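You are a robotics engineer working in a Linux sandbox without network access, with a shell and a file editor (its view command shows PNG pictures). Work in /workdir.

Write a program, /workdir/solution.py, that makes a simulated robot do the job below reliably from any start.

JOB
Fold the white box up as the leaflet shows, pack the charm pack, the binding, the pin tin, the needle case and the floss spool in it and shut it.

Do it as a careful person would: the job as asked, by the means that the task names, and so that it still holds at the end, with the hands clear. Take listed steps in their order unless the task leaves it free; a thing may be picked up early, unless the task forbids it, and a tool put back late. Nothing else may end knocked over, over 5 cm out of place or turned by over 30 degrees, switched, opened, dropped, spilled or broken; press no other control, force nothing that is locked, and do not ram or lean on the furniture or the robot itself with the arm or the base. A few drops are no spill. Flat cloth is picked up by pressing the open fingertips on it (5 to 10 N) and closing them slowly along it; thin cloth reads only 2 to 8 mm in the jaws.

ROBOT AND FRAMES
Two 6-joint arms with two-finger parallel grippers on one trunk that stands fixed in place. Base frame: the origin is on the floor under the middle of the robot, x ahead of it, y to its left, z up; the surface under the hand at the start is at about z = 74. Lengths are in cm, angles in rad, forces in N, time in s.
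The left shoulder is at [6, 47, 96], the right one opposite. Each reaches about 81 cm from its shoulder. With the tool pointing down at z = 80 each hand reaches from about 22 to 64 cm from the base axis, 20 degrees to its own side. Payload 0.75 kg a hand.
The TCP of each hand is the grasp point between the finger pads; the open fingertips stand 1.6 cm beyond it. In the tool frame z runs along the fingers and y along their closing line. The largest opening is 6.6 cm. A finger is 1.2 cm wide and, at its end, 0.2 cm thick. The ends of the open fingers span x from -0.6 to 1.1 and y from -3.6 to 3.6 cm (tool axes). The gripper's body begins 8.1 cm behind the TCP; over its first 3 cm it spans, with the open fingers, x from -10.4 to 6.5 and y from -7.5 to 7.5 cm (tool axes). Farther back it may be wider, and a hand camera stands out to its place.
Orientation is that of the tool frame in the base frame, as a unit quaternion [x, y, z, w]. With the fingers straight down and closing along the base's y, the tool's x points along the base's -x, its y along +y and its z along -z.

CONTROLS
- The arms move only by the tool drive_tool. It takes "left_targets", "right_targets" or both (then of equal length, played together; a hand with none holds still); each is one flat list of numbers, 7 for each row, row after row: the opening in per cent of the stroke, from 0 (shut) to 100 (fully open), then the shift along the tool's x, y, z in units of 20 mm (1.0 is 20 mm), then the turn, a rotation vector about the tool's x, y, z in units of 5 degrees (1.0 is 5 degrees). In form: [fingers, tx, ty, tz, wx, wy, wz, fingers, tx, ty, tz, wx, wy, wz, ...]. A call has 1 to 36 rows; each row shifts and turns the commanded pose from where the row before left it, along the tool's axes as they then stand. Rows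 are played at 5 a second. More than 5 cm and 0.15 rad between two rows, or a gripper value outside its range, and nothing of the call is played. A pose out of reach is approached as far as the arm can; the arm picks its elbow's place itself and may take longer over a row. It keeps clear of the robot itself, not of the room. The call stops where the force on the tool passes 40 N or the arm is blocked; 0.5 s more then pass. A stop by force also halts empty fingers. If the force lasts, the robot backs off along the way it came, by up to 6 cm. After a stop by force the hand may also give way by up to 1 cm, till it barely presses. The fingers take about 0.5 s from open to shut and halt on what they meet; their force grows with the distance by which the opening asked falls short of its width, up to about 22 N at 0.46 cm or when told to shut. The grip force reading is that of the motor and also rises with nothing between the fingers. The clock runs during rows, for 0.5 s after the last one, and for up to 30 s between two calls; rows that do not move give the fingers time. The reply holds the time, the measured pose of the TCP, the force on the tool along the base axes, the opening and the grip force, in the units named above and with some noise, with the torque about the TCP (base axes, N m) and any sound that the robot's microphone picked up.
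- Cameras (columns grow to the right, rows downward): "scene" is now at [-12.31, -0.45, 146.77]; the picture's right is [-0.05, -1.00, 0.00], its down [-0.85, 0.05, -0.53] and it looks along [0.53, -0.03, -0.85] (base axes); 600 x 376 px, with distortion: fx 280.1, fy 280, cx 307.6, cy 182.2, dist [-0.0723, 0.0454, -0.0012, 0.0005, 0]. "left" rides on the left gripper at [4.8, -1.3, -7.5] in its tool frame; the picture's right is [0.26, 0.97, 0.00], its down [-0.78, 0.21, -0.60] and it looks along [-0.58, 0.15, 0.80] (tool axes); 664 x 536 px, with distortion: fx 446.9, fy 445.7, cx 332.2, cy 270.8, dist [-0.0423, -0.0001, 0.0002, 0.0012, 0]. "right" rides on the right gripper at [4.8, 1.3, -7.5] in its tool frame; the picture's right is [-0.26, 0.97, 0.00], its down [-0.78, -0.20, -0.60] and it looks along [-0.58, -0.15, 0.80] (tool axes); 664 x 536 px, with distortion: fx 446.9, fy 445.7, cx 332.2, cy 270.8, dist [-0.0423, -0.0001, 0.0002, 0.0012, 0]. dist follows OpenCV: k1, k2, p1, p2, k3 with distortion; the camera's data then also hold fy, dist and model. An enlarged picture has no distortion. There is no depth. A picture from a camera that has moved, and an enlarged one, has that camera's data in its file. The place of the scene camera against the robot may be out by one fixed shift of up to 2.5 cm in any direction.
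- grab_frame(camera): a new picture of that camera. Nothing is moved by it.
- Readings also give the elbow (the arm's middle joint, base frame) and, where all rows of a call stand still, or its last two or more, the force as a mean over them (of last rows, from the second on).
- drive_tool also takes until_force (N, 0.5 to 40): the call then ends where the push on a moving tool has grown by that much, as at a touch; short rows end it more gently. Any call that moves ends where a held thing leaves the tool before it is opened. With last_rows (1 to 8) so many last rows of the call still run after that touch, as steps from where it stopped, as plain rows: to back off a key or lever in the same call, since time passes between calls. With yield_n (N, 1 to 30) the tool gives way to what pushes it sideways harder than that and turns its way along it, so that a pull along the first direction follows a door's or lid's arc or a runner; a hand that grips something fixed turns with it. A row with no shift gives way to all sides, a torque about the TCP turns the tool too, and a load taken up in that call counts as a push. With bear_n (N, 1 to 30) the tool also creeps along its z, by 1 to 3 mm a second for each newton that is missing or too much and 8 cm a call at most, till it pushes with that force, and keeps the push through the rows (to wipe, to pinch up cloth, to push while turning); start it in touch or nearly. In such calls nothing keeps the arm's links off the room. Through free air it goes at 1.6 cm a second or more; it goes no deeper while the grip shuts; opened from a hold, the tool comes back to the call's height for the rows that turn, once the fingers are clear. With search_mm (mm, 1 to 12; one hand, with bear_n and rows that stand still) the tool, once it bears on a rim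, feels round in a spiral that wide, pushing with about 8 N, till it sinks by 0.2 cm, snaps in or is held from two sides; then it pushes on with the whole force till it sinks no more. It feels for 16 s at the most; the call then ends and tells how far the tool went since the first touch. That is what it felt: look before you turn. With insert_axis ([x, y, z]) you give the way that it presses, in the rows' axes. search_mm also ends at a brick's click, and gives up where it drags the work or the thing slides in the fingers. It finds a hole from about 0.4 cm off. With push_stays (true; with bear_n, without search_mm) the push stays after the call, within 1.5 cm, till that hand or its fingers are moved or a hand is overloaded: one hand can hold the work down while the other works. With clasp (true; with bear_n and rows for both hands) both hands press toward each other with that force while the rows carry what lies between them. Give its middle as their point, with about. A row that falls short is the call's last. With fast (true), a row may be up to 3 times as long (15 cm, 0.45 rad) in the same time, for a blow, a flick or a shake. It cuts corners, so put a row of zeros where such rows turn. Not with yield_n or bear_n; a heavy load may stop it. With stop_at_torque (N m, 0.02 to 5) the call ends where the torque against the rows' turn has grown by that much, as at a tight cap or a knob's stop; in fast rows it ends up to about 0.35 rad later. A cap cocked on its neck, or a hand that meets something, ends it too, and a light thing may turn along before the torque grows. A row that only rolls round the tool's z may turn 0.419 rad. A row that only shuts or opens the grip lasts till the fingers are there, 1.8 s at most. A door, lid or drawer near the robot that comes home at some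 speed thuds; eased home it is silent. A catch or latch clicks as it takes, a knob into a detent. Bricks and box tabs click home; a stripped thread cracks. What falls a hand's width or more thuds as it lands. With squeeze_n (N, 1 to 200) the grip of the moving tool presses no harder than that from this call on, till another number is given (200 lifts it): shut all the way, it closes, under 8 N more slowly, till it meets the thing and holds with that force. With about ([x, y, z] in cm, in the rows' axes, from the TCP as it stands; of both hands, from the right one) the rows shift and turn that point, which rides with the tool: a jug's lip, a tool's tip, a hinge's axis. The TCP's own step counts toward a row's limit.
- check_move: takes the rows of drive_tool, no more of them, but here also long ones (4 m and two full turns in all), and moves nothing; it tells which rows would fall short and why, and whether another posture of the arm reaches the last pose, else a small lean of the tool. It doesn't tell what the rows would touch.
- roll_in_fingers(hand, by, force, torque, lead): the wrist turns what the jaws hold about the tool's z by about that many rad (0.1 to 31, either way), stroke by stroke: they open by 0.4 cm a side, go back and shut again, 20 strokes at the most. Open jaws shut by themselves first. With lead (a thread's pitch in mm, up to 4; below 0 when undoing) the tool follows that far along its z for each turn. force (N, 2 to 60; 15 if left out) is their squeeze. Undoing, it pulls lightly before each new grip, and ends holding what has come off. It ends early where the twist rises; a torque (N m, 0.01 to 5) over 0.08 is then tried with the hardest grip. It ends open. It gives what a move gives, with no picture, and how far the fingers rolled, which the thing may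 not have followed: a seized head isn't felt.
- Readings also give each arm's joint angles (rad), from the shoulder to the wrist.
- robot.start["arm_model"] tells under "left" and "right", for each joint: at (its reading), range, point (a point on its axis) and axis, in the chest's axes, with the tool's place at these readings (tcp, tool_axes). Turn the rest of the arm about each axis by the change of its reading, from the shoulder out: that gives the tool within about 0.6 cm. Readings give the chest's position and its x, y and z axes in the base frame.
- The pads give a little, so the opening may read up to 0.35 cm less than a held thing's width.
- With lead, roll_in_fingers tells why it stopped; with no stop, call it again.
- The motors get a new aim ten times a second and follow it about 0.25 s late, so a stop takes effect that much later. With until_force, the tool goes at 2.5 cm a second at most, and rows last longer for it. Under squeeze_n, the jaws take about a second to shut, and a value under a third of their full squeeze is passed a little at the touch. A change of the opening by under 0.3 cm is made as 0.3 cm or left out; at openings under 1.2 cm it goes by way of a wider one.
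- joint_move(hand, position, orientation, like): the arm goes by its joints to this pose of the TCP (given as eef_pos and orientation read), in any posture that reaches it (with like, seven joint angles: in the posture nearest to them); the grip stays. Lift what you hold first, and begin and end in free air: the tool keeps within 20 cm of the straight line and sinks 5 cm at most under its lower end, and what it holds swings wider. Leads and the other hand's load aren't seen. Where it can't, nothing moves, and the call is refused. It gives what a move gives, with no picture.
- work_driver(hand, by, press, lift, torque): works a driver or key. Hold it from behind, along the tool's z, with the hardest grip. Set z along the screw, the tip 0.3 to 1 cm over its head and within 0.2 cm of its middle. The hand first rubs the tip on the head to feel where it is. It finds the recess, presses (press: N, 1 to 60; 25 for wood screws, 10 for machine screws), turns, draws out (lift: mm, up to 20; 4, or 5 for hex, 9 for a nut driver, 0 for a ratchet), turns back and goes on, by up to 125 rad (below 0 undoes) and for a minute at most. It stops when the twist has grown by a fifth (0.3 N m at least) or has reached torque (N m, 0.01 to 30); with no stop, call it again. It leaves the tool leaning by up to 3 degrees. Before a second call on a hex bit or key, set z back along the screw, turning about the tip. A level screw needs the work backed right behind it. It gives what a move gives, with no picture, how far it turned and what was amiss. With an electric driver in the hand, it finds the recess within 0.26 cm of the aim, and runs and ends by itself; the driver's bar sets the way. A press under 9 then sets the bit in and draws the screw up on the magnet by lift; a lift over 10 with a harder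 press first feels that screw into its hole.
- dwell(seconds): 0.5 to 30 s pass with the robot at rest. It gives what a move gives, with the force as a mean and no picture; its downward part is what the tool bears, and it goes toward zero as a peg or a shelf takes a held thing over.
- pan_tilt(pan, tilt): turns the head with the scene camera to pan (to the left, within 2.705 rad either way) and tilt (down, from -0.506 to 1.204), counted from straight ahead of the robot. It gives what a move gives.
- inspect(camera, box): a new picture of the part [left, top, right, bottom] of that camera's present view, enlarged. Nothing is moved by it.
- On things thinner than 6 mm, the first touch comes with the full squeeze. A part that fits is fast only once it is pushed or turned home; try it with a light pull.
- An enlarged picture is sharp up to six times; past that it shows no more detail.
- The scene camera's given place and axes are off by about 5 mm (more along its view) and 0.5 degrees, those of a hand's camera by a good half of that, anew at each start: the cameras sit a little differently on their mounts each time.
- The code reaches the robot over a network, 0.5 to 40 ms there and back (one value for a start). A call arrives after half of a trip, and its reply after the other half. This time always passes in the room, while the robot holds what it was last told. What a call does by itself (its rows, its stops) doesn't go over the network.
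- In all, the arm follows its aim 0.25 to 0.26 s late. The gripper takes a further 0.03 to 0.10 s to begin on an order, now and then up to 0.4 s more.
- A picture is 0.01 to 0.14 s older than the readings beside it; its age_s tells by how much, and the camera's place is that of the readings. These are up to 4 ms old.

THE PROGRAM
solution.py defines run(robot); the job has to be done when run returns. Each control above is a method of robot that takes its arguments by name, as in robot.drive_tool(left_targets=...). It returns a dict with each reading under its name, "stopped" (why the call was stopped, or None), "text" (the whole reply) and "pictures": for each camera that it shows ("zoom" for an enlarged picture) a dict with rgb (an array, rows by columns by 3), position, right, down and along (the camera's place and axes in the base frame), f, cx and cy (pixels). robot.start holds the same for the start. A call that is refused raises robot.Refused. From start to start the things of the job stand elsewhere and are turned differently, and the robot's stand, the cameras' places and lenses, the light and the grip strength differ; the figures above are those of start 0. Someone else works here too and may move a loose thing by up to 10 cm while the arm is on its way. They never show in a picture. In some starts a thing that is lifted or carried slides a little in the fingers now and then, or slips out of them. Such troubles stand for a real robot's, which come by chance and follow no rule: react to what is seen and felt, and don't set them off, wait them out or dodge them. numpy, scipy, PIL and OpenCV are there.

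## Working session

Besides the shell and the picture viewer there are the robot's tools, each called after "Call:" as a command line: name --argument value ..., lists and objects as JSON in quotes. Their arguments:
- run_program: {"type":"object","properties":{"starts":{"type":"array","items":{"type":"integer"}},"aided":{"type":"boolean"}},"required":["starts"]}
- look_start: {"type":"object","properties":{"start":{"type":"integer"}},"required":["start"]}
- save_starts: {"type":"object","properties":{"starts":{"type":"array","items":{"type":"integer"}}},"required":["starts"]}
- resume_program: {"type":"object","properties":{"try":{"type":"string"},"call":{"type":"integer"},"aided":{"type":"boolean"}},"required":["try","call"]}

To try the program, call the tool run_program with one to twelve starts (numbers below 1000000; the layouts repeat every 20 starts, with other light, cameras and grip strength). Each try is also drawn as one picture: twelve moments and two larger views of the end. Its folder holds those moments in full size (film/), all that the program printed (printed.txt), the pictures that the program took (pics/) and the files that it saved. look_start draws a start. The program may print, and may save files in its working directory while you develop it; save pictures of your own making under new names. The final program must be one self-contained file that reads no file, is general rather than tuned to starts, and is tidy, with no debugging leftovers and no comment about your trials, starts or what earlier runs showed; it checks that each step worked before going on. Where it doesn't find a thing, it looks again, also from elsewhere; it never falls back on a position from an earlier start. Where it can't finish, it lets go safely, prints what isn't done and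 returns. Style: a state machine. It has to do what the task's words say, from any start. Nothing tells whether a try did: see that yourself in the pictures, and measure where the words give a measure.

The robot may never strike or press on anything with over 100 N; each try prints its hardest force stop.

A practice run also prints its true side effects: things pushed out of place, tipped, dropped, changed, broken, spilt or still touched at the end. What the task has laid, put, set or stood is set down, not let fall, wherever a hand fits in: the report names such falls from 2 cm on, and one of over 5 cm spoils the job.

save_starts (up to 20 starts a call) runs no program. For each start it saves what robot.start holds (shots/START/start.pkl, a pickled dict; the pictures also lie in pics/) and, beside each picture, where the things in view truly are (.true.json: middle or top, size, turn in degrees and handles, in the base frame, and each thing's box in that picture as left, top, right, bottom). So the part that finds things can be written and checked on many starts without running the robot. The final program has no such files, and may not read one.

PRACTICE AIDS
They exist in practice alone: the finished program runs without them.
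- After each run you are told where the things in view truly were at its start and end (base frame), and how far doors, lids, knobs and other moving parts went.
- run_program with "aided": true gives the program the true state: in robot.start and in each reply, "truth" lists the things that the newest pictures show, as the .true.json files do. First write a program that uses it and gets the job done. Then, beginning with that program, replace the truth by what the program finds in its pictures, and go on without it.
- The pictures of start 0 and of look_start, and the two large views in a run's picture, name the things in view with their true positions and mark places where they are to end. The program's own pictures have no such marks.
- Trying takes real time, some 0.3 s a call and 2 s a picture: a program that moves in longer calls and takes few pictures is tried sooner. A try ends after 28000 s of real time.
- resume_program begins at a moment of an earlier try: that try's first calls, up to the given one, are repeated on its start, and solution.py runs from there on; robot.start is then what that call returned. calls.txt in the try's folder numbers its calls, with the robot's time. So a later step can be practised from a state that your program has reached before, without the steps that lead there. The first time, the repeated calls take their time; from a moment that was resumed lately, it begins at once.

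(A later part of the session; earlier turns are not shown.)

```bash
cd /workdir; cat src/a_base.py
```

```text
"""Folds the white mailer box, packs the quilting kit into it and shuts the lid.

Lengths are in cm, forces in N and angles in degrees (joint angles in rad). Moves are planned in the
box frame: its origin lies on the table under the middle of the floor panel, U points to the right
side wall, V to the lid. Hand poses are those of the point between the fingertips.
"""
from collections import namedtuple

import cv2
import numpy as np
from scipy.ndimage import map_coordinates
from scipy.optimize import least_squares
from scipy.spatial.transform import Rotation

TABLE = 74.0
U, V, UP = np.eye(3)


class Trouble(Exception):
    """A step could not be done."""


def cosd(angle):
    return np.cos(np.radians(angle))


def sind(angle):
    return np.sin(np.radians(angle))


def vec(*parts):
    return np.array(parts, float)


def unit(a):
    return a / np.maximum(np.linalg.norm(a, axis=-1, keepdims=True), 1e-9)


def spin(rotvec):
    """Rotation matrix of a rotation vector in rad."""
    return cv2.Rodrigues(np.asarray(rotvec, float))[0]


def turn(axis, angle):
    return spin(np.radians(angle) * axis)


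def rotvec(matrix):
    return Rotation.from_matrix(matrix).as_rotvec()


def steps(first, last, size):
    """Values after 'first' up to 'last', at most 'size' apart."""
    return np.linspace(first, last, int(np.ceil(abs(last - first) / size - 1e-9) or 1) + 1)[1:]


# ---------------------------------------------------------------- the box

HALF_CARD = 0.15
Panel = namedtuple('Panel', 'parent hinge out corners cut')


def blank():
    """The panels of the flat blank. 'cut' tells which sides of the outline are cut and not creased."""
    def both_halves(half):
        return half + [(-u, v) for u, v in reversed(half)]

    table = {
        'floor': (None, 0, V, both_halves([(9.15, -9.66), (9.15, 9.66)]), '0000'),
        'front': ('floor', 9.66, -V, both_halves([(9.25, -14.45), (9.25, -9.66)]), '1010'),
        'top': ('front', 14.45, -V, both_halves([(8.9, -15.12), (8.9, -14.45)]), '1010'),
        'inner': ('top', 15.12, -V, both_halves([(8.55, -19.6), (8.86, -15.12)]), '1011'),
        'back': ('floor', 9.66, V, both_halves([(9.15, 9.66), (9.15, 14.46)]), '1010'),
        'lid': ('back', 14.46, V, both_halves([(8.58, 14.46), (8.58, 32.6)]), '0000'),
        'tuck': ('lid', 32.6, V, both_halves([(8.15, 32.6), (7.0, 36.5)]), '1110'),
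    }
    for side, s in (('left', -1), ('right', 1)):
        for name, parent, hinge, out, corners, cut in (
                ('side', 'floor', 9.15, s * U, [(9.15, -9.3), (13.95, -9.3), (13.95, 9.3), (9.15, 9.3)], '0100'),
                ('front ear', side + ' side', 9.3, -V,
                 [(9.45, -9.3), (9.45, -15.2), (12.7, -15.2), (13.75, -13.2), (13.75, -9.3)], '11110'),
                ('back ear', side + ' side', 9.3, V,
                 [(9.45, 9.3), (13.75, 9.3), (13.75, 12.85), (12.7, 14.78), (9.45, 14.78)], '01111'),
                ('wing', 'lid', 8.58, s * U,
                 [(8.58, 15.05), (10.1, 15.7), (11.2, 16.85), (12.65, 19.2), (12.65, 30.35), (8.58, 31.97)], '111110')):
            table[f'{side} {name}'] = (parent, hinge, out, [(s * u, v) for u, v in corners], cut)
    for s in (-1, 1):
        table[f'tab {s}'] = ('inner', 19.6, -V, [(s * u, v) for u, v in (
            (3.2, -19.6), (3.35, -19.88), (6.55, -19.88), (6.7, -19.6))], '1110')
    return {name: Panel(parent, hinge * out + HALF_CARD * UP, out, np.array(corners, float), cut)
            for name, (parent, hinge, out, corners, cut) in table.items()}


PANELS = blank()
CREASES = [name for name, panel in PANELS.items() if panel.parent and not name.startswith('tab')]


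def outlines():
    """Points along all panel outlines, and the half planes that bound each panel."""
    points, bounds = [], np.zeros((len(PANELS), 6, 3))
    for k, panel in enumerate(PANELS.values()):
        for i, (a, b) in enumerate(zip(panel.corners, np.roll(panel.corners, -1, 0))):
            length, along = np.linalg.norm(b - a), unit(b - a)
            out = vec(along[1], -along[0])
            out *= np.sign(out @ (a - panel.corners.mean(0)))
            bounds[k, i] = *out, -out @ a
            if length > 1:
                points += [(*(a + along * s), HALF_CARD, *out, 0, k, panel.cut[i] == '1')
                           for s in np.linspace(0.3, length - 0.3, int(length / 0.5))]
    points = np.array(points)
    return points[:, :3], points[:, 3:6], points[:, 6].astype(int), points[:, 7] > 0, bounds


RIM, RIM_OUT, RIM_PANEL, RIM_CUT, BOUNDS = outlines()


class Box:
    """The place of the box on the table (x, y, yaw) and the angles of its creases."""

    def __init__(self, place, angles=()):
        self.place = np.array(place, float)
        self.angle = {**dict.fromkeys(CREASES, 0.0), **dict(angles)}

    @property
    def origin(self):
        return vec(*self.place[:2], TABLE)

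    @property
    def axes(self):
        return turn(UP, self.place[2])

    def bent(self, angles):
        return Box(self.place, {**self.angle, **angles})

    def outside(self, p):
        return self.origin + np.asarray(p, float) @ self.axes.T

    def inside(self, p):
        return (p - self.origin) @ self.axes

    def frames(self):
        """Turn and shift that take each panel from the flat blank to the base frame."""
        done = {None: (self.axes, self.origin)}
        for name, panel in PANELS.items():
            R, t = done[panel.parent]
            fold = turn(vec(panel.out[1], -panel.out[0], 0), self.angle.get(name, 0.0))
            done[name] = R @ fold, t + R @ (panel.hinge - fold @ panel.hinge)
        return (np.array([done[name][i] for name in PANELS]) for i in (0, 1))

    def rim(self):
        R, t = self.frames()
        return np.einsum('nij,nj->ni', R[RIM_PANEL], RIM) + t[RIM_PANEL]

    def rim_seen(self, eye):
        """The rim points that show as an edge from 'eye': index, shift to that edge, and a vector that
        points outward across it and is as long as the edge looks."""
        R, t = self.frames()
        points = self.rim()
        out, face = np.einsum('nij,nj->ni', R[RIM_PANEL], RIM_OUT), R[RIM_PANEL, :, 2]
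        sight, along = unit(points - eye), np.cross(out, face)
        face = -face * np.sign((face * sight).sum(1))[:, None]
        across = unit(np.cross(sight, along))
        across *= np.sign((across * out).sum(1))[:, None]
        shift = HALF_CARD * RIM_CUT[:, None] * face
        start = np.einsum('kj,kji->ki', eye - t, R)[:, None]

        def first_hit(targets):
            ray = (targets - eye) @ R
            reach = (HALF_CARD - start[..., 2]) / (ray[..., 2] + 1e-9)
            hit = start[..., :2] + reach[..., None] * ray[..., :2]
            within = (hit @ BOUNDS[..., :2].transpose(0, 2, 1) + BOUNDS[:, None, :, 2]).max(2) <= 0
            within[RIM_PANEL, np.arange(len(RIM))] = False
            return np.where(within & (reach > 0), reach, np.inf).min(0)

        clear = first_hit(points + shift) > 1 - 0.45 / np.linalg.norm(points - eye, axis=1)
        against_table = np.isinf(first_hit(points + shift + 0.25 * across))
        cut_shows = RIM_CUT & ((out * sight).sum(1) < -0.3)
        index = np.flatnonzero(clear & (against_table | cut_shows))
        return index, shift[index], (across * np.linalg.norm(np.cross(sight, along), axis=1)[:, None])[index]
```

```bash
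cd /workdir; cat src/b_sight.py src/c_arm.py
```

```text
# ---------------------------------------------------------------- seeing

class View:
    """A picture, its camera, and the steps from white card to something darker in it."""
    DIRECTIONS = 12

    def __init__(self, picture):
        self.rgb = picture['rgb']
        self.eye = np.array(picture['position'], float)
        self.axes = Rotation.from_matrix(np.array([picture[k] for k in ('right', 'down', 'along')]).T).as_matrix()
        self.focal = vec(picture['f'], picture.get('fy', picture['f']))
        self.centre = vec(picture['cx'], picture['cy'])
        self.distortion = picture.get('dist', np.zeros(5))
        self.size = np.array(self.rgb.shape[1::-1])
        red, _, blue = cv2.split(cv2.GaussianBlur(self.rgb.astype(np.float32), (0, 0), 0.8))
        level = np.percentile(blue, 95)
        dark = cv2.morphologyEx((red < 0.38 * np.percentile(red, 95)).astype(np.uint8), cv2.MORPH_OPEN, np.ones((9, 9)))
        self.hidden = cv2.dilate(dark, np.ones((7, 7))) > 0
        white = np.maximum(cv2.dilate(blue, np.ones((5, 5))), 0.6 * level)
        self.fall = [-cv2.Sobel(blue, cv2.CV_32F, *order) / 8 / white * ~self.hidden for order in ((1, 0), (0, 1))]
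        self.maps = {}

    def project(self, points, camera=None):
        eye, axes = camera or (self.eye, self.axes)
        local = (points - eye) @ axes
        depth = np.maximum(local[..., 2], 0.5 * np.hypot(local[..., 0], local[..., 1]))
        x, y = local[..., 0] / depth, local[..., 1] / depth
        k1, k2, p1, p2, k3 = self.distortion
        r2 = x * x + y * y
        k = 1 + r2 * (k1 + r2 * (k2 + r2 * k3))
        return self.centre + self.focal * np.stack(
            [x * k + 2 * p1 * x * y + p2 * (r2 + 2 * x * x), y * k + p1 * (r2 + 2 * y * y) + 2 * p2 * x * y], -1)

    def edge_normals(self, points, across):
        """Directions in the picture that cross the edges at these points outward."""
        pixels = self.project(points)
        along = unit(self.project(points + 0.05 * unit(np.cross(across, points - self.eye))) - pixels)
        normals = along[:, ::-1] * [1, -1]
        return normals * np.sign(((self.project(points + 0.05 * across) - pixels) * normals).sum(1))[:, None]

    def shows(self, pixels):
        index = np.clip(np.rint(pixels), 0, self.size - 1).astype(int)
        return ((pixels > 3) & (pixels < self.size - 4)).all(-1) & ~self.hidden[index[..., 1], index[..., 0]]

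    @staticmethod
    def strength(along, aside):
        return np.clip((along - 0.02) / 0.035, 0, 1) * (np.abs(aside) < 0.6 * along)

    def support(self, pixels, normals, slack):
        """How well an edge with these normals shows within 'slack' of these pixels, from 0 to 1."""
        if slack not in self.maps:
            gx, gy = self.fall
            size = 2 * slack + 1
            self.maps[slack] = np.array([
                cv2.blur(cv2.dilate(self.strength(gx * cosd(a) + gy * sind(a), gx * sind(a) - gy * cosd(a))
                                    .astype(np.float32), np.ones((size, size))), (size, size))
                for a in np.arange(self.DIRECTIONS) * 360 / self.DIRECTIONS])
        index = np.clip(np.rint(pixels), 0, self.size - 1).astype(int)
        way = np.rint(np.arctan2(normals[..., 1], normals[..., 0]) / (2 * np.pi) * self.DIRECTIONS).astype(int)
        return np.where(self.shows(pixels), self.maps[slack][way % self.DIRECTIONS, index[..., 1], index[..., 0]], 0.2)

    def nearest(self, pixels, normals, radius):
        """The edges nearest to these pixels along their normals, and where one was found."""
        offsets = np.arange(-radius - 1, radius + 1.1, 0.5)
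        line = pixels[:, None] + offsets[:, None] * normals[:, None]
        gx, gy = (map_coordinates(g, [line[..., 1], line[..., 0]], order=1) for g in self.fall)
        along = gx * normals[:, :1] + gy * normals[:, 1:]
        score = self.strength(along, gx * normals[:, 1:] - gy * normals[:, :1])[:, 2:-2]
        before, here, after = along[:, :-4], along[:, 2:-2], along[:, 4:]
        peak = (here >= along[:, 1:-3]) & (here >= along[:, 3:-1])
        best = (score * peak * (1 - 0.6 * np.abs(offsets[2:-2]) / radius)).argmax(1)
        at = np.arange(len(best)), best
        bend = np.minimum(before[at] - 2 * here[at] + after[at], -1e-6)
        offset = offsets[2:-2][best] + np.clip(0.5 * (before[at] - after[at]) / bend, -0.5, 0.5)
        return pixels + offset[:, None] * normals, (score * peak)[at] * self.shows(pixels) > 0.3


def edges_of(box, view):
    """Index, shift, place and picture normal of the rim points that should show in this view."""
    index, shift, across = box.rim_seen(view.eye)
    points = box.rim()[index] + shift
    return index, shift, points, view.edge_normals(points, across)


def agreement(box, view, radius=2):
    """The share of the expected edges that the picture shows, and their number."""
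    _, _, points, normals = edges_of(box, view)
    pixels = view.project(points)
    found = view.nearest(pixels, normals, radius)[1].sum()
    return found / max(view.shows(pixels).sum(), 30), found


def search_place(box, view, reach, swing, step):
    """The box at the place within 'reach' and 'swing' where its edges suit the picture best."""
    _, _, points, normals = edges_of(box, view)
    keep = np.linalg.norm(view.project(points) - view.size / 2, axis=1) < view.size[0]
    points, normals = (a[keep][::1 + keep.sum() // 250] for a in (points, normals))
    if not len(points):
        return box
    middle = points.mean(0)
    slack = int(np.ceil(0.7 * step * view.focal[0] / np.median(np.linalg.norm(points - view.eye, axis=1))))
    turn_step = np.degrees(step / np.sqrt(((points - middle) ** 2).sum(1).mean()))
    grid = steps(-reach - step, reach, step)
    shifts = np.array([(x, y, 0) for x in grid for y in grid])
    best = -1, box
    for yaw in steps(-swing - turn_step, swing, turn_step):
        R = turn(UP, yaw)
        pixels = view.project((middle + (points - middle) @ R.T) + shifts[:, None])
        score = view.support(pixels, normals @ R[:2, :2], slack).mean(1)
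        if score.max() > best[0]:
            origin = middle + R @ (box.origin - middle) + shifts[score.argmax()]
            best = score.max(), Box((*origin[:2], box.place[2] + yaw), box.angle)
    return best[1]


def likeliest(boxes, view):
    """The one of these boxes that suits the picture best."""
    def score(box):
        index, shift, across = box.rim_seen(view.eye)
        points = box.rim()[index] + shift
        support = view.support(view.project(points), view.edge_normals(points, across), 1)
        return (support - 0.35) @ np.linalg.norm(across, axis=1)

    return max(boxes, key=score)


def fit_edges(view, model, spread, radii):
    """Gauss-Newton fit to the picture's edges. model(x) gives a function from x to pixels, and their normals."""
    x = np.zeros(len(spread))
    for radius in radii:
        place, normals = model(x)
        pixels = place(x)
        found, good = view.nearest(pixels, normals, radius)
        slope = np.array([((place(x + 0.01 * d) - pixels) * normals).sum(1) / 0.01 for d in np.diag(spread)]).T
        miss, now, change = ((pixels - found) * normals).sum(1), x / spread, np.zeros(len(x))
        for _ in range(4):
            weight = good / (1 + ((miss + slope @ change) / (0.4 * radius)) ** 2) ** 2 / (0.5 * radius) ** 2
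            change = -np.linalg.solve(slope.T @ (slope * weight[:, None]) + np.eye(len(x)),
                                      slope.T @ (weight * miss) + now)
        x = x + change * spread
    return x


def fit_box(box, view, doubt):
    """Refines place and crease angles; 'doubt' holds the spread of the angles that may have changed."""
    def varied(x):
        return Box(box.place + x[:3], {**box.angle, **{c: box.angle[c] + d for c, d in zip(doubt, x[3:])}})

    def model(x):
        index, shift, _, normals = edges_of(varied(x), view)
        return lambda y: view.project(varied(y).rim()[index] + shift), normals

    return varied(fit_edges(view, model, vec(1, 1, 3, *doubt.values()), (6, 4, 3, 2)))


def track(box, view, windows, doubt):
    """Fits a box that lies about right; the creases in 'windows' may be anywhere between their limits."""
    for _ in range(2 if windows else 0):
        box = fit_box(box, view, dict.fromkeys(windows, 30))
        for crease, (low, high) in windows.items():
            box = likeliest([box.bent({crease: angle}) for angle in steps(low - 2.5, high, 2.5)], view)
    return fit_box(box, view, doubt)


def displaced(camera, x):
    return camera[0] + x[:3], spin(x[3:]) @ camera[1]


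def fit_camera(box, view, spread, radii):
    """Moves the view's camera to where the box's edges suit its picture."""
    start = view.eye, view.axes

    def model(x):
        view.eye, view.axes = displaced(start, x)
        _, _, points, normals = edges_of(box, view)
        return lambda y: view.project(points, displaced(start, y)), normals

    view.eye, view.axes = displaced(start, fit_edges(view, model, np.repeat(spread, 3), radii))


def align_camera(box, view):
    """Like fit_camera, for a camera that may be centimetres and degrees from where it is thought to be."""
    seen = search_place(box, view, 5.0, 8, 0.6)
    view.eye, view.axes = box.outside(seen.inside(view.eye)), box.axes @ seen.axes.T @ view.axes
    fit_camera(box, view, (1.5, 0.06), (24, 16, 10, 6, 4, 3))


# ---------------------------------------------------------------- the arms

JOINTS = [0, 1, 3, 4, 5, 6]
STIFFNESS = vec(4300, 26500, 22700, 1000, 3700, 1040)  # of the joints, in N cm per rad
PLAY = np.radians([0.25, 0.55, 0.46, 0.2, 0.13, 0.32])  # by which friction keeps them behind their command
OPEN = 6.6
TIP = 1.6

# A pose to go to, the opening of the fingers, and the (force, point) pairs with which the hand is to push there.
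Aim = namedtuple('Aim', 'p R width pushes', defaults=(None, ()))


def grip_axes(closing, pointing):
    """Tool axes with the fingers closing along one direction and pointing about along the other."""
    y = unit(closing)
    z = unit(pointing - (pointing @ y) * y)
    return np.array([np.cross(y, z), y, z]).T


def upright(yaw, lean=0, toward=0):
    """Tool axes with the camera looking to the bearing 'yaw' and the fingers leaning to the bearing 'toward'."""
    return turn(vec(sind(toward), -cosd(toward), 0), lean) @ turn(UP, yaw) @ np.diag([-1, 1, -1])


class Arm:
    """Kinematics from the joints to the point between the fingertips."""

    def __init__(self, model, chest):
        self.home, points, axes, self.limits = (np.array(model[k], float)[JOINTS]
                                                for k in ('at', 'point', 'axis', 'range'))
        self.points, self.axes = points + chest, unit(axes)
        self.limits[5] = -9, 9
        self.tool = Rotation.from_matrix(np.transpose(model['tool_axes'])).as_matrix()
        self.tip = np.add(model['tcp'], chest) + TIP * self.tool[:, 2]

    def forward(self, q):
        """Place, axes and Jacobian of the tool."""
        R, t, points, axes = np.eye(3), np.zeros(3), [], []
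        for point, axis, angle in zip(self.points, self.axes, q - self.home):
            points.append(R @ point + t)
            axes.append(R @ axis)
            R = R @ spin(angle * axis)
            t = points[-1] - R @ point
        tip = R @ self.tip + t
        return tip, R @ self.tool, np.vstack([np.cross(axes, tip - points).T, np.transpose(axes)])

    def solve(self, p, R, q):
        """Joint angles near q for that pose, and by how much they miss it."""
        weight = np.repeat([1, 20], 3)
        for _ in range(60):
            p_now, R_now, jacobian = self.forward(q)
            miss = np.r_[p - p_now, rotvec(R @ R_now.T)] * weight
            if np.linalg.norm(miss) < 1e-3:
                break
            jacobian = jacobian * weight[:, None]
            change = np.linalg.solve(jacobian.T @ jacobian + 0.5 * np.eye(6), jacobian.T @ miss)
            q = np.clip(q + change / max(1, np.abs(change).max() / 0.3), *self.limits.T)
        return q, np.linalg.norm(miss)

    def shifted(self, p, R, q, change):
        """The pose p, R after the joints have changed from q by that much."""
        (p0, R0, _), (p1, R1, _) = self.forward(q), self.forward(q + change)
        return p + p1 - p0, R1 @ R0.T @ R


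class Hand:
    """Moves one hand in the box frame, allowing for the offsets, the give and the friction of its joints."""

    def __init__(self, rig, name):
        self.rig, self.name = rig, name
        self.arm = Arm(rig.last['arm_model'][name], np.array(rig.last['chest position']))
        self.offsets, self.mount, self.lag = np.zeros((3, 6))
        self.opening = min(self.width, OPEN)
        self.take_stock()

    def read(self, key):
        return np.array(self.rig.last[f'{self.name}_{key}'], float)

    @property
    def q(self):
        return self.read('joint angles')[JOINTS]

    @property
    def width(self):
        return float(self.read('gripper_width'))

    @property
    def force(self):
        return self.read('contact_force') @ self.rig.box.axes

    def pose_read(self):
        R = Rotation.from_quat(self.read('orientation')).as_matrix()
        return self.read('eef_pos') + TIP * R[:, 2], R

    def pose_in_base(self):
        return self.arm.shifted(*self.pose_read(), self.q, self.offsets)

    def pose(self):
        p, R = self.pose_in_base()
        return self.rig.box.inside(p), self.rig.box.axes.T @ R

    def fingertip(self, toward):
        """The tip of the finger that stands on that side."""
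        p, R = self.pose()
        return p + np.sign(R[:, 1] @ toward) * R[:, 1] * self.width / 2

    def take_stock(self):
        """Plans on from where the hand has got to."""
        self.command = self.arm.shifted(*self.pose_read(), self.q, PLAY * self.lag)
        self.goal = *self.pose_in_base(), np.zeros(6)
        self.joints = self.arm.solve(*self.goal[:2], self.q + self.offsets)[0]

    def in_base(self, aim):
        box = self.rig.box
        wrench = sum((np.r_[box.axes @ f, box.axes @ np.cross(at - aim.p, f)] for f, at in aim.pushes), np.zeros(6))
        return box.outside(aim.p), box.axes @ aim.R, wrench

    def between(self, start, end, step):
        """Poses and wrenches from one goal to the next, turning the way round that the wrist allows."""
        (p0, R0, f0), (p1, R1, f1) = start, end
        swing = np.cross(R0[:, 2], R1[:, 2])
        swing = unit(swing) * np.arctan2(np.linalg.norm(swing), R0[:, 2] @ R1[:, 2])
        twist = rotvec((spin(swing) @ R0).T @ R1)[2]

        def at(t):
            return p0 + (p1 - p0) * t, spin(swing * t) @ R0 @ spin(twist * t * UP), f0 + (f1 - f0) * t

        if abs(twist) > 0.3:
            q = self.joints
            for t in steps(0, 1, 0.17):
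                q = self.arm.solve(*at(t)[:2], q)[0]
            twist -= 2 * np.pi * np.sign(twist) * (abs(q[5]) > np.pi)
        rows = max(np.linalg.norm(p1 - p0) / step, np.hypot(np.linalg.norm(swing), twist) / 0.11, 1)
        return [at(t) for t in steps(0, 1, 1 / rows)]

    def rows(self, way, step):
        rows = []
        for aim in way:
            if aim.width is not None:
                self.opening = np.clip(aim.width, 0, OPEN)
            goal = self.in_base(aim)
            for p, R, wrench in self.between(self.goal, goal, step):
                q = self.arm.solve(p, R, self.joints)[0]
                self.lag, self.joints = np.clip(self.lag + np.degrees(q - self.joints) / 0.12, -1, 1), q
                give = self.arm.forward(q)[2].T @ wrench / STIFFNESS
                (p0, R0), (p, R) = self.command, self.arm.shifted(p, R, q, PLAY * self.lag + give - self.offsets)
                shift, swing = p - p0 - TIP * (R - R0)[:, 2], rotvec(R0.T @ R)
                n = int(max(np.linalg.norm(shift) / 4.9, np.linalg.norm(swing) / 0.148)) + 1
                rows += [(self.opening / OPEN * 100, *(shift @ R0 @ spin(swing * i / n) / (2 * n)),
                          *(np.degrees(swing) / (5 * n))) for i in range(n)]
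                self.command = p, R
            self.goal = goal
        return rows

    def go(self, *way, step=2.5, **options):
        """Follows the aims; tells whether it got through without a stop."""
        return self.rig.drive({self: way}, step, **options)

    def fly(self, *way, **options):
        """Like go, for a way that ends in free air."""
        through = self.go(*way, step=3.2, **options)
        self.take_stock()
        return through

    def settle(self, *way, **options):
        """Like fly, and corrects what is left of the way."""
        through = self.fly(*way, **options)
        for _ in range(2):
            p, R = self.pose()
            if through and np.abs(np.r_[way[-1].p - p, 10 * rotvec(way[-1].R @ R.T)]).max() > 0.25:
                through = self.fly(way[-1])
        return through

    def visit(self, x, y, height, R=None, width=None, **options):
        """Flies to a pose given in the base frame; upright as it is turned, if no axes are given."""
        if R is None:
            ahead = -self.pose_in_base()[1][:, 0]
            R = upright(np.degrees(np.arctan2(ahead[1], ahead[0])))
        box = self.rig.box
        return self.fly(Aim(box.inside(vec(x, y, TABLE + height)), box.axes.T @ R, width), **options)

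    def reaches(self, aim):
        return self.arm.solve(*self.in_base(aim)[:2], self.q)[1] < 0.05

    def roll_room(self, way):
        """How far the wrist's roll stays from its limits along that way, in rad."""
        q, rolls = self.q, []
        for aim in way:
            q = self.arm.solve(*self.in_base(aim)[:2], q)[0]
            rolls.append(q[5])
        rolls = np.unwrap(rolls)
        return np.pi - np.abs(rolls - 2 * np.pi * np.round((rolls.max() + rolls.min()) / (4 * np.pi))).max()

    def best_way_round(self, plan):
        """+1 or -1: the way round of the hand for which plan(way round) leaves the wrist more room."""
        return max((1, -1), key=lambda flip: self.roll_room(plan(flip)))

    def camera(self, sight, errors=None):
        """Where the hand's camera truly was at that sight, given joint offsets and mount errors."""
        offsets, mount = (self.offsets, self.mount) if errors is None else errors.reshape(2, 6)
        q, (p, R), (eye, axes) = sight
        eye, axes = displaced(((eye - p) @ R, R.T @ axes), mount)
        p, R = self.arm.shifted(p, R, q, offsets)
        return p + R @ eye, R @ axes

    def look(self):
        """A view from the hand's camera, and the sight: the joint angles, tool pose and camera as read."""
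        view = View(self.rig.call('grab_frame', camera=self.name)['pictures'][self.name])
        sight = self.q, self.pose_read(), (view.eye, view.axes)
        view.eye, view.axes = self.camera(sight)
        return view, sight
```

```bash
cd /workdir; cat src/d_rig.py src/e_fold.py
```

```text
# ---------------------------------------------------------------- the robot and what it knows

LOOKOUT = {'left': (36, 32, 30), 'right': (33, -26, 28)}  # where a hand is out of the scene camera's way

# Poses from which the hands' cameras see the table in front of the left arm, in as unlike postures as they work in.
SIGHTS = {
    'left': [(33, 25, 19, upright(0)), (35, 20, 10, upright(60)), (42, 11, 10, upright(90, 25, -90)),
             (33, 16, 10, upright(0, 25, 0)), (45, 30, 14, upright(-90, 25, 90)), (43, 42, 11, upright(-90, 15, 0)),
             (51, 26, 10, upright(-140))],
    'right': [(30, -2, 19, upright(60)), (35, 3, 11, upright(90, 10, 60)), (40, 14, 10, upright(90, 45, 70)),
              (30, 12, 10, upright(0, 40, 70)), (28, 2, 10, upright(40, 5, 70))]}


class Rig:
    """The robot with its hands and cameras, and the box as last seen."""

    def __init__(self, robot):
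        self.robot, self.last = robot, robot.start
        self.box = Box((43, 21, 0))
        self.left, self.right = Hand(self, 'left'), Hand(self, 'right')
        self.scene, self.scene_error = None, np.zeros(6)
        self.worked = set()
        self.clicks = 0

    def call(self, control, **arguments):
        reply = getattr(self.robot, control)(**arguments)
        if 'left_eef_pos' in reply:
            self.last = reply
        self.clicks += reply['text'].count('click')
        return reply

    def drive(self, ways, step=2.5, **options):
        """Moves the hands along their ways together; tells whether they got through without a stop."""
        rows = {hand: hand.rows(way, step) for hand, way in ways.items()}
        count = max(map(len, rows.values()))
        for own in rows.values():
            own += [(own[-1][0], 0, 0, 0, 0, 0, 0)] * (count - len(own))
        for i in range(0, count, 36):
            targets = {hand.name + '_targets': np.ravel(own[i:i + 36]).tolist() for hand, own in rows.items()}
            if self.call('drive_tool', **targets, **options)['stopped']:
                for hand in ways:
                    hand.lag = np.zeros(6)
                    hand.take_stock()
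                return False
        return True

    def wait(self, seconds):
        self.call('dwell', seconds=seconds)

    def park(self, hand):
        for _ in range(3):
            if hand.visit(*LOOKOUT[hand.name]):
                return
            p, R = hand.pose()
            hand.fly(Aim(p + np.clip(20 - p[2], 1, 8) * UP, R, OPEN))

    def find_blank(self, pan):
        """Turns the head to the table and searches it for the flat blank; tells whether it was found."""
        self.call('pan_tilt', pan=pan, tilt=0.97)
        self.scene = View(self.call('grab_frame', camera='scene')['pictures']['scene'])
        view = self.zoom(self.box.rim(), 13)
        self.box = fit_box(search_place(self.box, view, 13, 40, 1.2), view, {})
        return self.align_scene()

    def align_scene(self):
        """Takes the scene camera's error from a view of the flat blank; tells whether the blank showed well."""
        view = self.zoom(self.box.rim(), 5)
        align_camera(self.box, view)
        fit_camera(self.box, view, (1, 0.01), (3, 2))
        if agreement(self.box, view)[0] < 0.7:
            return False
        self.scene_error = np.r_[view.eye - self.scene.eye, rotvec(view.axes @ self.scene.axes.T)]
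        return True

    def zoom(self, points, margin):
        """An enlarged view of the scene camera that shows these points."""
        around = (points[:, None] + margin * np.array([U, -U, V, -V])).reshape(-1, 3)
        pixels = self.scene.project(around, displaced((self.scene.eye, self.scene.axes), self.scene_error))
        low, high, size = pixels.min(0), pixels.max(0), self.scene.size
        half = size / 2 * np.clip(((high - low) / size).max(), 1 / 6, 1)
        middle = np.clip((low + high) / 2, half, size - half)
        reply = self.call('inspect', camera='scene', box=np.r_[middle - half, middle + half].astype(int).tolist())
        view = View(reply['pictures']['zoom'])
        view.eye, view.axes = displaced((view.eye, view.axes), self.scene_error)
        return view

    def look(self, *cases):
        """Measures the box anew. Each case that may have come about holds the limits of the angles of the creases
        that were worked on."""
        cases = cases or [{}]
        self.worked.update(*cases)
        doubt = {c: 8 if any(c in case for case in cases) else 2 for c in sorted(self.worked)}
        boxes = [self.box.bent({c: np.mean(limits) for c, limits in case.items()}) for case in cases]
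        for reach, swing, step in ((3, 9, 0.5), (13, 40, 1.2)):
            view = self.zoom(np.vstack([box.rim() for box in (self.box, *boxes)]), reach + 0.5)
            seen = [search_place(box, view, reach, swing, step) for box in boxes]
            if step > 1:
                seen = [fit_box(box, view, dict.fromkeys(case, 30)) for box, case in zip(seen, cases)]
                view = self.zoom(np.vstack([box.rim() for box in seen]), 3.5)
            seen = likeliest([track(box, view, case, doubt) for box, case in zip(seen, cases)], view)
            if agreement(seen, view)[0] > 0.55:
                self.box = seen
                return
        raise Trouble('the box is not to be seen')

    def calibrate(self):
        """Finds the errors of the joints and cameras from sights of the flat blank; tells whether that worked."""
        before, sights = self.box.place, []
        for hand in (self.left, self.right):
            for pose in SIGHTS[hand.name]:
                hand.visit(*pose)
                view, sight = hand.look()
                align_camera(self.box, view)
                share, count = agreement(self.box, view)
                if share > 0.6 and count > 50:
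                    index, shift, points, normals = edges_of(self.box, view)
                    pixels, good = view.nearest(view.project(points), normals, 2)
                    sights.append((hand, sight, view, *(a[good] for a in (index, shift, pixels, normals))))
            self.park(hand)
        self.look()
        if np.abs((self.box.place - before) / [1, 1, 3]).max() > 0.5 or any(
                sum(sight[0] is hand for sight in sights) < 3 for hand in (self.left, self.right)):
            return False
        spread = np.r_[2, 2, 3, 2 * ([0.04] * 6 + [0.25] * 3 + [0.005] * 3)]

        def misses(x):
            rim, errors = Box(before + x[:3]).rim(), {self.left: x[3:15], self.right: x[15:]}
            return np.concatenate([x / spread] + [
                ((view.project(rim[index] + shift, hand.camera(sight, errors[hand])) - pixels) * normals).sum(1) / 10
                for hand, sight, view, index, shift, pixels, normals in sights])

        x = least_squares(misses, np.zeros(len(spread)), x_scale=spread, loss='soft_l1', max_nfev=15).x
        self.box = Box(before + x[:3])
        for hand, errors in ((self.left, x[3:15]), (self.right, x[15:])):
            hand.offsets, hand.mount = errors.reshape(2, 6)
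            hand.take_stock()
        return self.align_scene()


# ---------------------------------------------------------------- working the card

def press_on(hand, p, R, force, width):
    """Sets the fingertips on the card at p and presses it to the table."""
    hand.fly(Aim(p + 7.5 * UP, R, width), squeeze_n=200)
    hand.settle(Aim(p + 1.2 * UP, R))
    hand.go(Aim(p + 0.1 * UP, R), Aim(p + 0.1 * UP, R, None, [(-5 * UP, p)]), step=0.5)
    p, trim = hand.pose()[0], 0
    for _ in range(3):
        hand.go(Aim(p, R, None, [(-(force + trim) * UP, p)]))
        short = force + 2 - hand.force[2]
        if abs(short) < 3:
            break
        trim += 0.8 * short
    return p, force + trim


def lift_off(hand, height=7.5):
    p, R = hand.pose()
    hand.fly(Aim(p, R), Aim(p + 0.8 * UP, R), Aim(p * [1, 1, 0] + height * UP, R))


def slide(hand, place):
    """Pins the floor with both fingertips and slides the box, as it is turned, to that place."""
    box, R = hand.rig.box, upright(-90)
    p, force = press_on(hand, vec(0, 0, 0), R, 10, OPEN)
    way = box.inside(Box(place).origin)
    hand.go(*[Aim(p + way * t, R, None, [(force * (0.3 * unit(way) - UP), p + way * t)]) for t in steps(0, 1, 0.1)])
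    lift_off(hand)
    hand.rig.box = Box((*place[:2], box.place[2]), box.angle)


def take_hold(hand, p, R, width, back=7):
    """Comes in along the fingers and shuts them at p."""
    hand.fly(Aim(p - back * R[:, 2], R, width), squeeze_n=200)
    hand.settle(Aim(p, R))
    hand.go(Aim(p, R, width / 2), *[Aim(p, R, 0)] * 3)


def let_go(hand, width, back=7):
    p, R = hand.pose()
    hand.fly(Aim(p, R, width / 2), Aim(p, R, width), Aim(p, R), Aim(p - back * R[:, 2], R))


def carry(hand, side, place):
    """Takes the box by a side wall that stands and moves it over the table to that place."""
    box, out = hand.rig.box, PANELS[side].out
    take_hold(hand, out * (9.15 + 2.5 * cosd(box.angle[side])) + vec(0, -2, 2.2), upright(-90), 3.5)
    p, R = hand.pose()
    way, yaw = box.inside(Box(place).outside(p)) - p, place[2] - box.place[2]
    hand.go(*[Aim(p + way * t, turn(UP, yaw * t) @ R) for t in steps(0, 1, 0.1)])
    let_go(hand, 3.5)
    hand.rig.box = Box(place, box.angle)


def hold_front(hand):
    """Takes the locked front wall and bears down on it."""
    R = upright(0, 10, 0)
    take_hold(hand, vec(-3, -9.3, 2.5), R, 3.5)
    p = hand.pose()[0]
    hand.go(Aim(p, R, 0, [(-10 * UP, p)]))


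class Stroke:
    """Bends a flap up with one hand: one fingertip pins the card inside the crease, the other one takes the
    flap's edge, and the hand rolls about the first. A stroke from past the upright goes on to press the flap over."""
    PIN, BITE = 17, 21

    def __init__(self, hand, crease, along):
        panel = PANELS[crease]
        self.hand, self.out, self.rest = hand, panel.out, hand.rig.box.angle[crease]
        self.hinge = panel.hinge * [1, 1, 0] + along
        self.span = (panel.corners @ panel.out[:2]).max() - panel.hinge @ panel.out
        self.flat = self.rest < 12
        self.lean, self.trim, self.tip, self.inside = -3 if self.flat else -1.5, 0, self.hinge, 0
        self.flip = hand.best_way_round(lambda flip: [
            Aim(self.hinge, grip_axes(flip * self.across(lean), self.across(lean - 90))) for lean in (-5, 20, 45)])

    def across(self, lean):
        return self.out * cosd(lean) + UP * sind(lean)

    def aim(self, lean, width, opening=None, press=0, share=0, pull=0, height=0):
        """The pose with the inner fingertip in its place. 'share' of the pressure is for the outer one."""
        tip, across = self.tip + height * UP, self.across(lean)
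        pushes = [(-(press + self.trim) * UP - pull * self.out, tip + share * width * self.out)] if press else ()
        return Aim(tip + across * width / 2, grip_axes(self.flip * across, self.across(lean - 90)),
                   width if opening is None else opening, pushes)

    def adjust(self, press, gain):
        short = press + 2 - self.hand.force[2]
        self.trim = np.clip(self.trim + gain * short, -5, 8 if self.flat else 5)
        return abs(short)

    def set_down(self):
        """Stands the inner fingertip on the card and shuts the outer one against the flap's edge."""
        hand, reach = self.hand, self.span * cosd(self.rest)
        room = self.span * cosd(self.rest - 8 * (30 < self.rest < 58))
        inside = 1.1 if self.flat else min(self.span - (self.rest < 55) * 1.5, 5.9 - room)
        self.tip, width = self.hinge - inside * self.out, min(OPEN, inside + room + 0.7)
        press, share = (self.BITE, 0.4) if self.flat else (self.PIN, 0)
        hand.fly(self.aim(0, width, height=7.5), squeeze_n=8 if self.rest < 30 else 10 if self.rest < 45 else 14)
        hand.settle(self.aim(0, width, height=1.2))
        hand.go(self.aim(0, width, height=-0.1), self.aim(0, width, press=10, height=-0.1), step=0.5)
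        self.tip = hand.fingertip(-self.out)
        self.inside = (self.hinge - self.tip) @ self.out
        nipped = self.inside + reach - 0.1
        tight = self.span - 0.9 if self.flat else min(nipped - 0.5, self.inside + self.span * cosd(52))
        hand.go(*[self.aim(self.lean, w, width, press, share) for w in (width, width)],
                *[self.aim(self.lean, w, tight, press, share) for w in (width - 0.3, nipped, nipped, nipped)])
        for _ in range(3):
            if self.adjust(press, 0.9) < 3:
                break
            hand.go(self.aim(self.lean, hand.width, tight, press, share))
        if not self.flat and self.rest < 45:
            self.rest = max(self.rest, np.degrees(np.arccos(min((hand.width + 0.2 - self.inside) / self.span, 1))))

    def roll_edge(self, top):
        hand, width = self.hand, self.hand.width
        if self.flat:
            bite, self.trim = self.BITE + self.trim, 0
            hand.go(*[self.aim(self.lean, width, self.span - 0.9, bite, 0.4, pull) for pull in (3.5, 7)],
                    *[self.aim(lean, width - 0.2, self.span - 0.9, np.interp(lean, [10, 24, top], [bite, self.BITE, 14]),
                               pull=np.interp(lean, [20, top], [7, 3])) for lean in steps(self.lean, top, 3)], squeeze_n=16)
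        else:
            hand.go(*[self.aim(lean, width - 0.5 * lean / 45, width - 0.9, self.PIN, pull=1)
                      for lean in steps(self.lean, top, 6.2)])
        self.lean = top

    def squeeze(self, lean, least, force):
        """Rolls on to that lean while the fingers close; tells whether they did close."""
        hand, width = self.hand, self.hand.width
        goal = min(width, max(least, width - 0.7))
        hand.go(*[self.aim(self.lean + (lean - self.lean) * t, width + (goal - width) * t, goal - 0.25, self.PIN, pull=1)
                  for t in steps(0, 1, 0.34)], squeeze_n=force)
        self.lean = lean
        return hand.width < width - 0.2

    def roll_face(self, last):
        top = 42 if self.rest < 55 else 38
        normal = vec(sind(min(last, 138)), -cosd(min(last, 138)))
        on_face = (HALF_CARD - normal @ [-self.inside, HALF_CARD]) / (normal @ [cosd(top), sind(top)]) - 0.3
        least = max(0.9, on_face, self.inside * cosd(top) + self.span * cosd(last - top) + HALF_CARD)
        for lean in steps(0, top, 14):
            self.adjust(self.PIN + 3 * lean / top, 0.5)
            self.squeeze(lean, least, 10 if self.rest < 45 and lean < 35 else 14)
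        for _ in range(6):
            if self.hand.width < least + 0.25 or not self.squeeze(top, least, 14):
                break

    def press_over(self, last):
        """Stands the hand up on the outer fingertip and presses the flap's back down to the angle 'last'."""
        hand, top = self.hand, self.lean
        width = max(hand.width, 2.4)
        start = self.tip + hand.width * self.across(top)
        radius = np.hypot(self.inside - hand.width * cosd(top), hand.width * sind(top))
        first = 180 - np.degrees(np.arcsin(hand.width * sind(top) / radius))

        def aim(angle, lean, press):
            outer = start + radius * (self.across(angle) - self.across(first))
            pose = self.aim(lean, width)
            return pose._replace(p=outer - self.across(lean) * width / 2, pushes=[(-press * (UP + 0.05 * self.out), outer)])

        def bent():
            height = (hand.fingertip(self.out) - self.tip)[2]
            return 180 - np.degrees(np.arcsin(np.clip((height - 0.1) / radius, 0, 1)))

        if first > 115:
            angle = first + 3
            hand.go(*[aim(first + 3 * t, top + (10 - top) * t, self.PIN + 5 * t) for t in steps(0, 1, 0.2)], squeeze_n=200)
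            for _ in range(9):
                if hand.force[2] < 30 and bent() < last:
                    angle += min(4, last - bent())
                elif hand.force[2] > 33 or bent() > last + 2:
                    angle -= 2
                if not hand.go(*[aim(angle, 10, 20)] * 7):
                    break
            hand.rig.note(f'bent {bent():.0f} first {first:.0f} radius {radius:.1f}')
            hand.go(*[aim(a, 10, 15) for a in steps(bent(), first, 6)],
                    *[aim(first - 6 * t, 10 + (top - 10) * t, 12) for t in steps(0, 1, 0.2)])
            self.tip = np.r_[hand.fingertip(-self.out)[:2], self.tip[2]]

    def let_go(self):
        hand, width, self.trim = self.hand, self.hand.width, 0
        lean = max(self.lean - 6, min(self.lean, 20))
        hand.go(*[self.aim(self.lean + (lean - self.lean) * t, width + (OPEN - width) * t, press=10)
                  for t in steps(0, 1, 0.5 / max(OPEN - width, 0.5))], squeeze_n=200)
        hand.go(self.aim(3, OPEN, press=9), self.aim(3, OPEN))
        lift_off(hand)

    def run(self, last):
        self.set_down()
        if self.rest < 30:
            self.roll_edge(42)
        else:
            self.roll_face(last)
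            if self.rest >= 55 and last > 135:
                self.press_over(last)
            elif self.rest >= 45:
                self.hand.rig.wait(10)
        self.let_go()


def fold_ear(hand, ear, last):
    """Takes an ear by its faces and swings it round to the angle 'last'."""
    box, side, end = hand.rig.box, PANELS[PANELS[ear].parent], PANELS[ear].out
    wall = min(box.angle[PANELS[ear].parent], 86)
    upward, outward = side.out * cosd(wall) + UP * sind(wall), side.out * sind(wall) - UP * cosd(wall)
    near_side = side.out[0] < 0

    def aim(angle, height):
        along = end * cosd(angle) - outward * sind(angle)
        p = side.hinge + 9.3 * end + height * upward + 4.6 * along
        away = (p - box.inside(hand.arm.points[0])) * [1, 1, 0]
        lean = np.arcsin(np.clip((np.linalg.norm(away) - 52) / 21.6, 0, 0.7))
        R = grip_axes(np.cross(along, upward), np.tan(lean) * unit(away) - UP + 0.4 * near_side * along)
        return Aim(p, R @ turn(UP, 180) if (R[:, 0] @ along > 0) == near_side else R)

    first = aim(box.angle[ear], 3)
    hand.fly(Aim(vec(first.p[0], 0, 16), first.R, 3.6))
    take_hold(hand, first.p, first.R, 3.6, back=5.5)
    height = 3 + (hand.pose()[0] - first.p)[2]
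    hand.go(*[aim(angle, height) for angle in steps(box.angle[ear], last, 5)])
    hand.rig.wait(6)
    hand.go(*[aim(angle, height) for angle in steps(last, 88, 5.5)])
    let_go(hand, 3, back=5.5)
    hand.fly(Aim(vec(first.p[0], 2, 16), hand.pose()[1]))


def ray(angle):
    """The direction in the V-UP plane at that angle from V."""
    return vec(0, cosd(angle), sind(angle))


def by_finger(tip, side, lean, width=OPEN, flip=1):
    """The pose that has the finger on the V side (+1) or on the other (-1) at 'tip'; leaning is toward -V."""
    return Aim(tip - side * ray(lean) * width / 2, grip_axes(flip * ray(lean), ray(lean - 90)), width)


def on_inner_wall(front, roll, distance, off=HALF_CARD):
    """A point on the inner wall's outer face, given the front wall's angle and that of the two top creases."""
    return (PANELS['front'].hinge + 4.79 * ray(180 - front) + 0.67 * ray(180 - front - roll / 2)
            + distance * ray(180 - front - roll) + off * ray(270 - front - roll))


def raise_front_flap(hand):
    """Slips a finger under the lifted edge of the inner wall and brings the front wall up."""
    angle = hand.rig.box.angle
    edge = on_inner_wall(angle['front'], angle['top'] + angle['inner'], 4.48) * [1, 1, 0]
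    hand.fly(by_finger(edge + vec(0, -1.2, 7), -1, 30), squeeze_n=200)
    hand.settle(by_finger(edge + vec(0, -1.2, 0.8), -1, 30))
    hand.go(*[by_finger(edge + vec(0, v, z), -1, 30) for v, z in ((-1.2, 0.05), (0.3, 0.05), (0.5, 0.4))], step=0.5)
    hand.go(*[by_finger(on_inner_wall(front, roll, 3.6), -1, max(30, front / 2.1)) for front, roll in (
        (3, 20), (8, 28), (15, 34), (25, 38), (35, 42), (45, 45), (55, 52), (65, 60), (72, 68), (78, 75))])
    hand.rig.wait(6)
    tip = hand.fingertip(-V)
    hand.fly(*[by_finger(tip + vec(0, v, z), -1, 30) for v, z in ((-2, 1), (-6, 2), (-14, 4))])


def roll_inner_wall(hand):
    """Rolls the inner wall over the ears with one finger, the other backing the front wall, squeezes the two
    walls together and rocks them till the tabs click into their slots."""
    rig, across, distance = hand.rig, -4.9 * U, 4.1
    front0, roll0 = rig.box.angle['front'], rig.box.angle['top'] + rig.box.angle['inner']

    def aim(front, roll, width=OPEN, off=0, load=1):
        tip = across + on_inner_wall(front, roll, distance, HALF_CARD + off)
        tip = tip - 0.25 * np.clip((170 - front - roll) / 60, 0, 1) * V
        lean = np.interp(roll, [90, 165], [28, 0])
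        pushes = [(load * 1.8 * (7.5 + 0.175 * roll) / distance * ray(90 - front - roll), tip)]
        if roll >= 90:
            width = min(OPEN, (tip[1] + 9.83 + np.interp(roll, [90, 120], [2, 0])) / cosd(lean))
            pushes.append((np.interp(roll, [90, 120, 150, 180], [4, 10, 15, 18]) * V,
                           across + on_inner_wall(front, 0, -0.7)))
        return by_finger(tip, 1, lean, width)._replace(width=width - np.interp(roll, [100, 180], [0, 0.4]), pushes=pushes)

    first = aim(front0, roll0, 3, 1.5, 0)
    hand.fly(first._replace(p=first.p + vec(0, -3, 3)), squeeze_n=200)
    hand.settle(first)
    hand.go(*[aim(front0 + (65 - front0) * t, roll0 + max(50 - roll0, 0) * t, 3 + 3.6 * t, load=t)
              for t in steps(-0.14, 1, 0.15)])
    for low, high in ((50, 75), (75, 100), (100, 120), (120, 135), (135, 150), (150, 165), (165, 180)):
        hand.go(*[aim(np.interp(roll, [50, 90, 120, 140], [65, 75, 86, 90]), roll) for roll in steps(low, high, 5)])
    clicks = rig.clicks
    hand.go(*[aim(90, 180)._replace(width=0)] * 30)
    p, R = hand.pose()
    for lean in (0, -2, -4, -6, -8, -10, -12):
        if rig.clicks == clicks:
            hand.go(*[Aim(p, turn(U, lean) @ R)] * 8)
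    hand.go(*[Aim(p, R)] * 2)
    let_go(hand, 3, back=8)
    return rig.clicks > clicks
```

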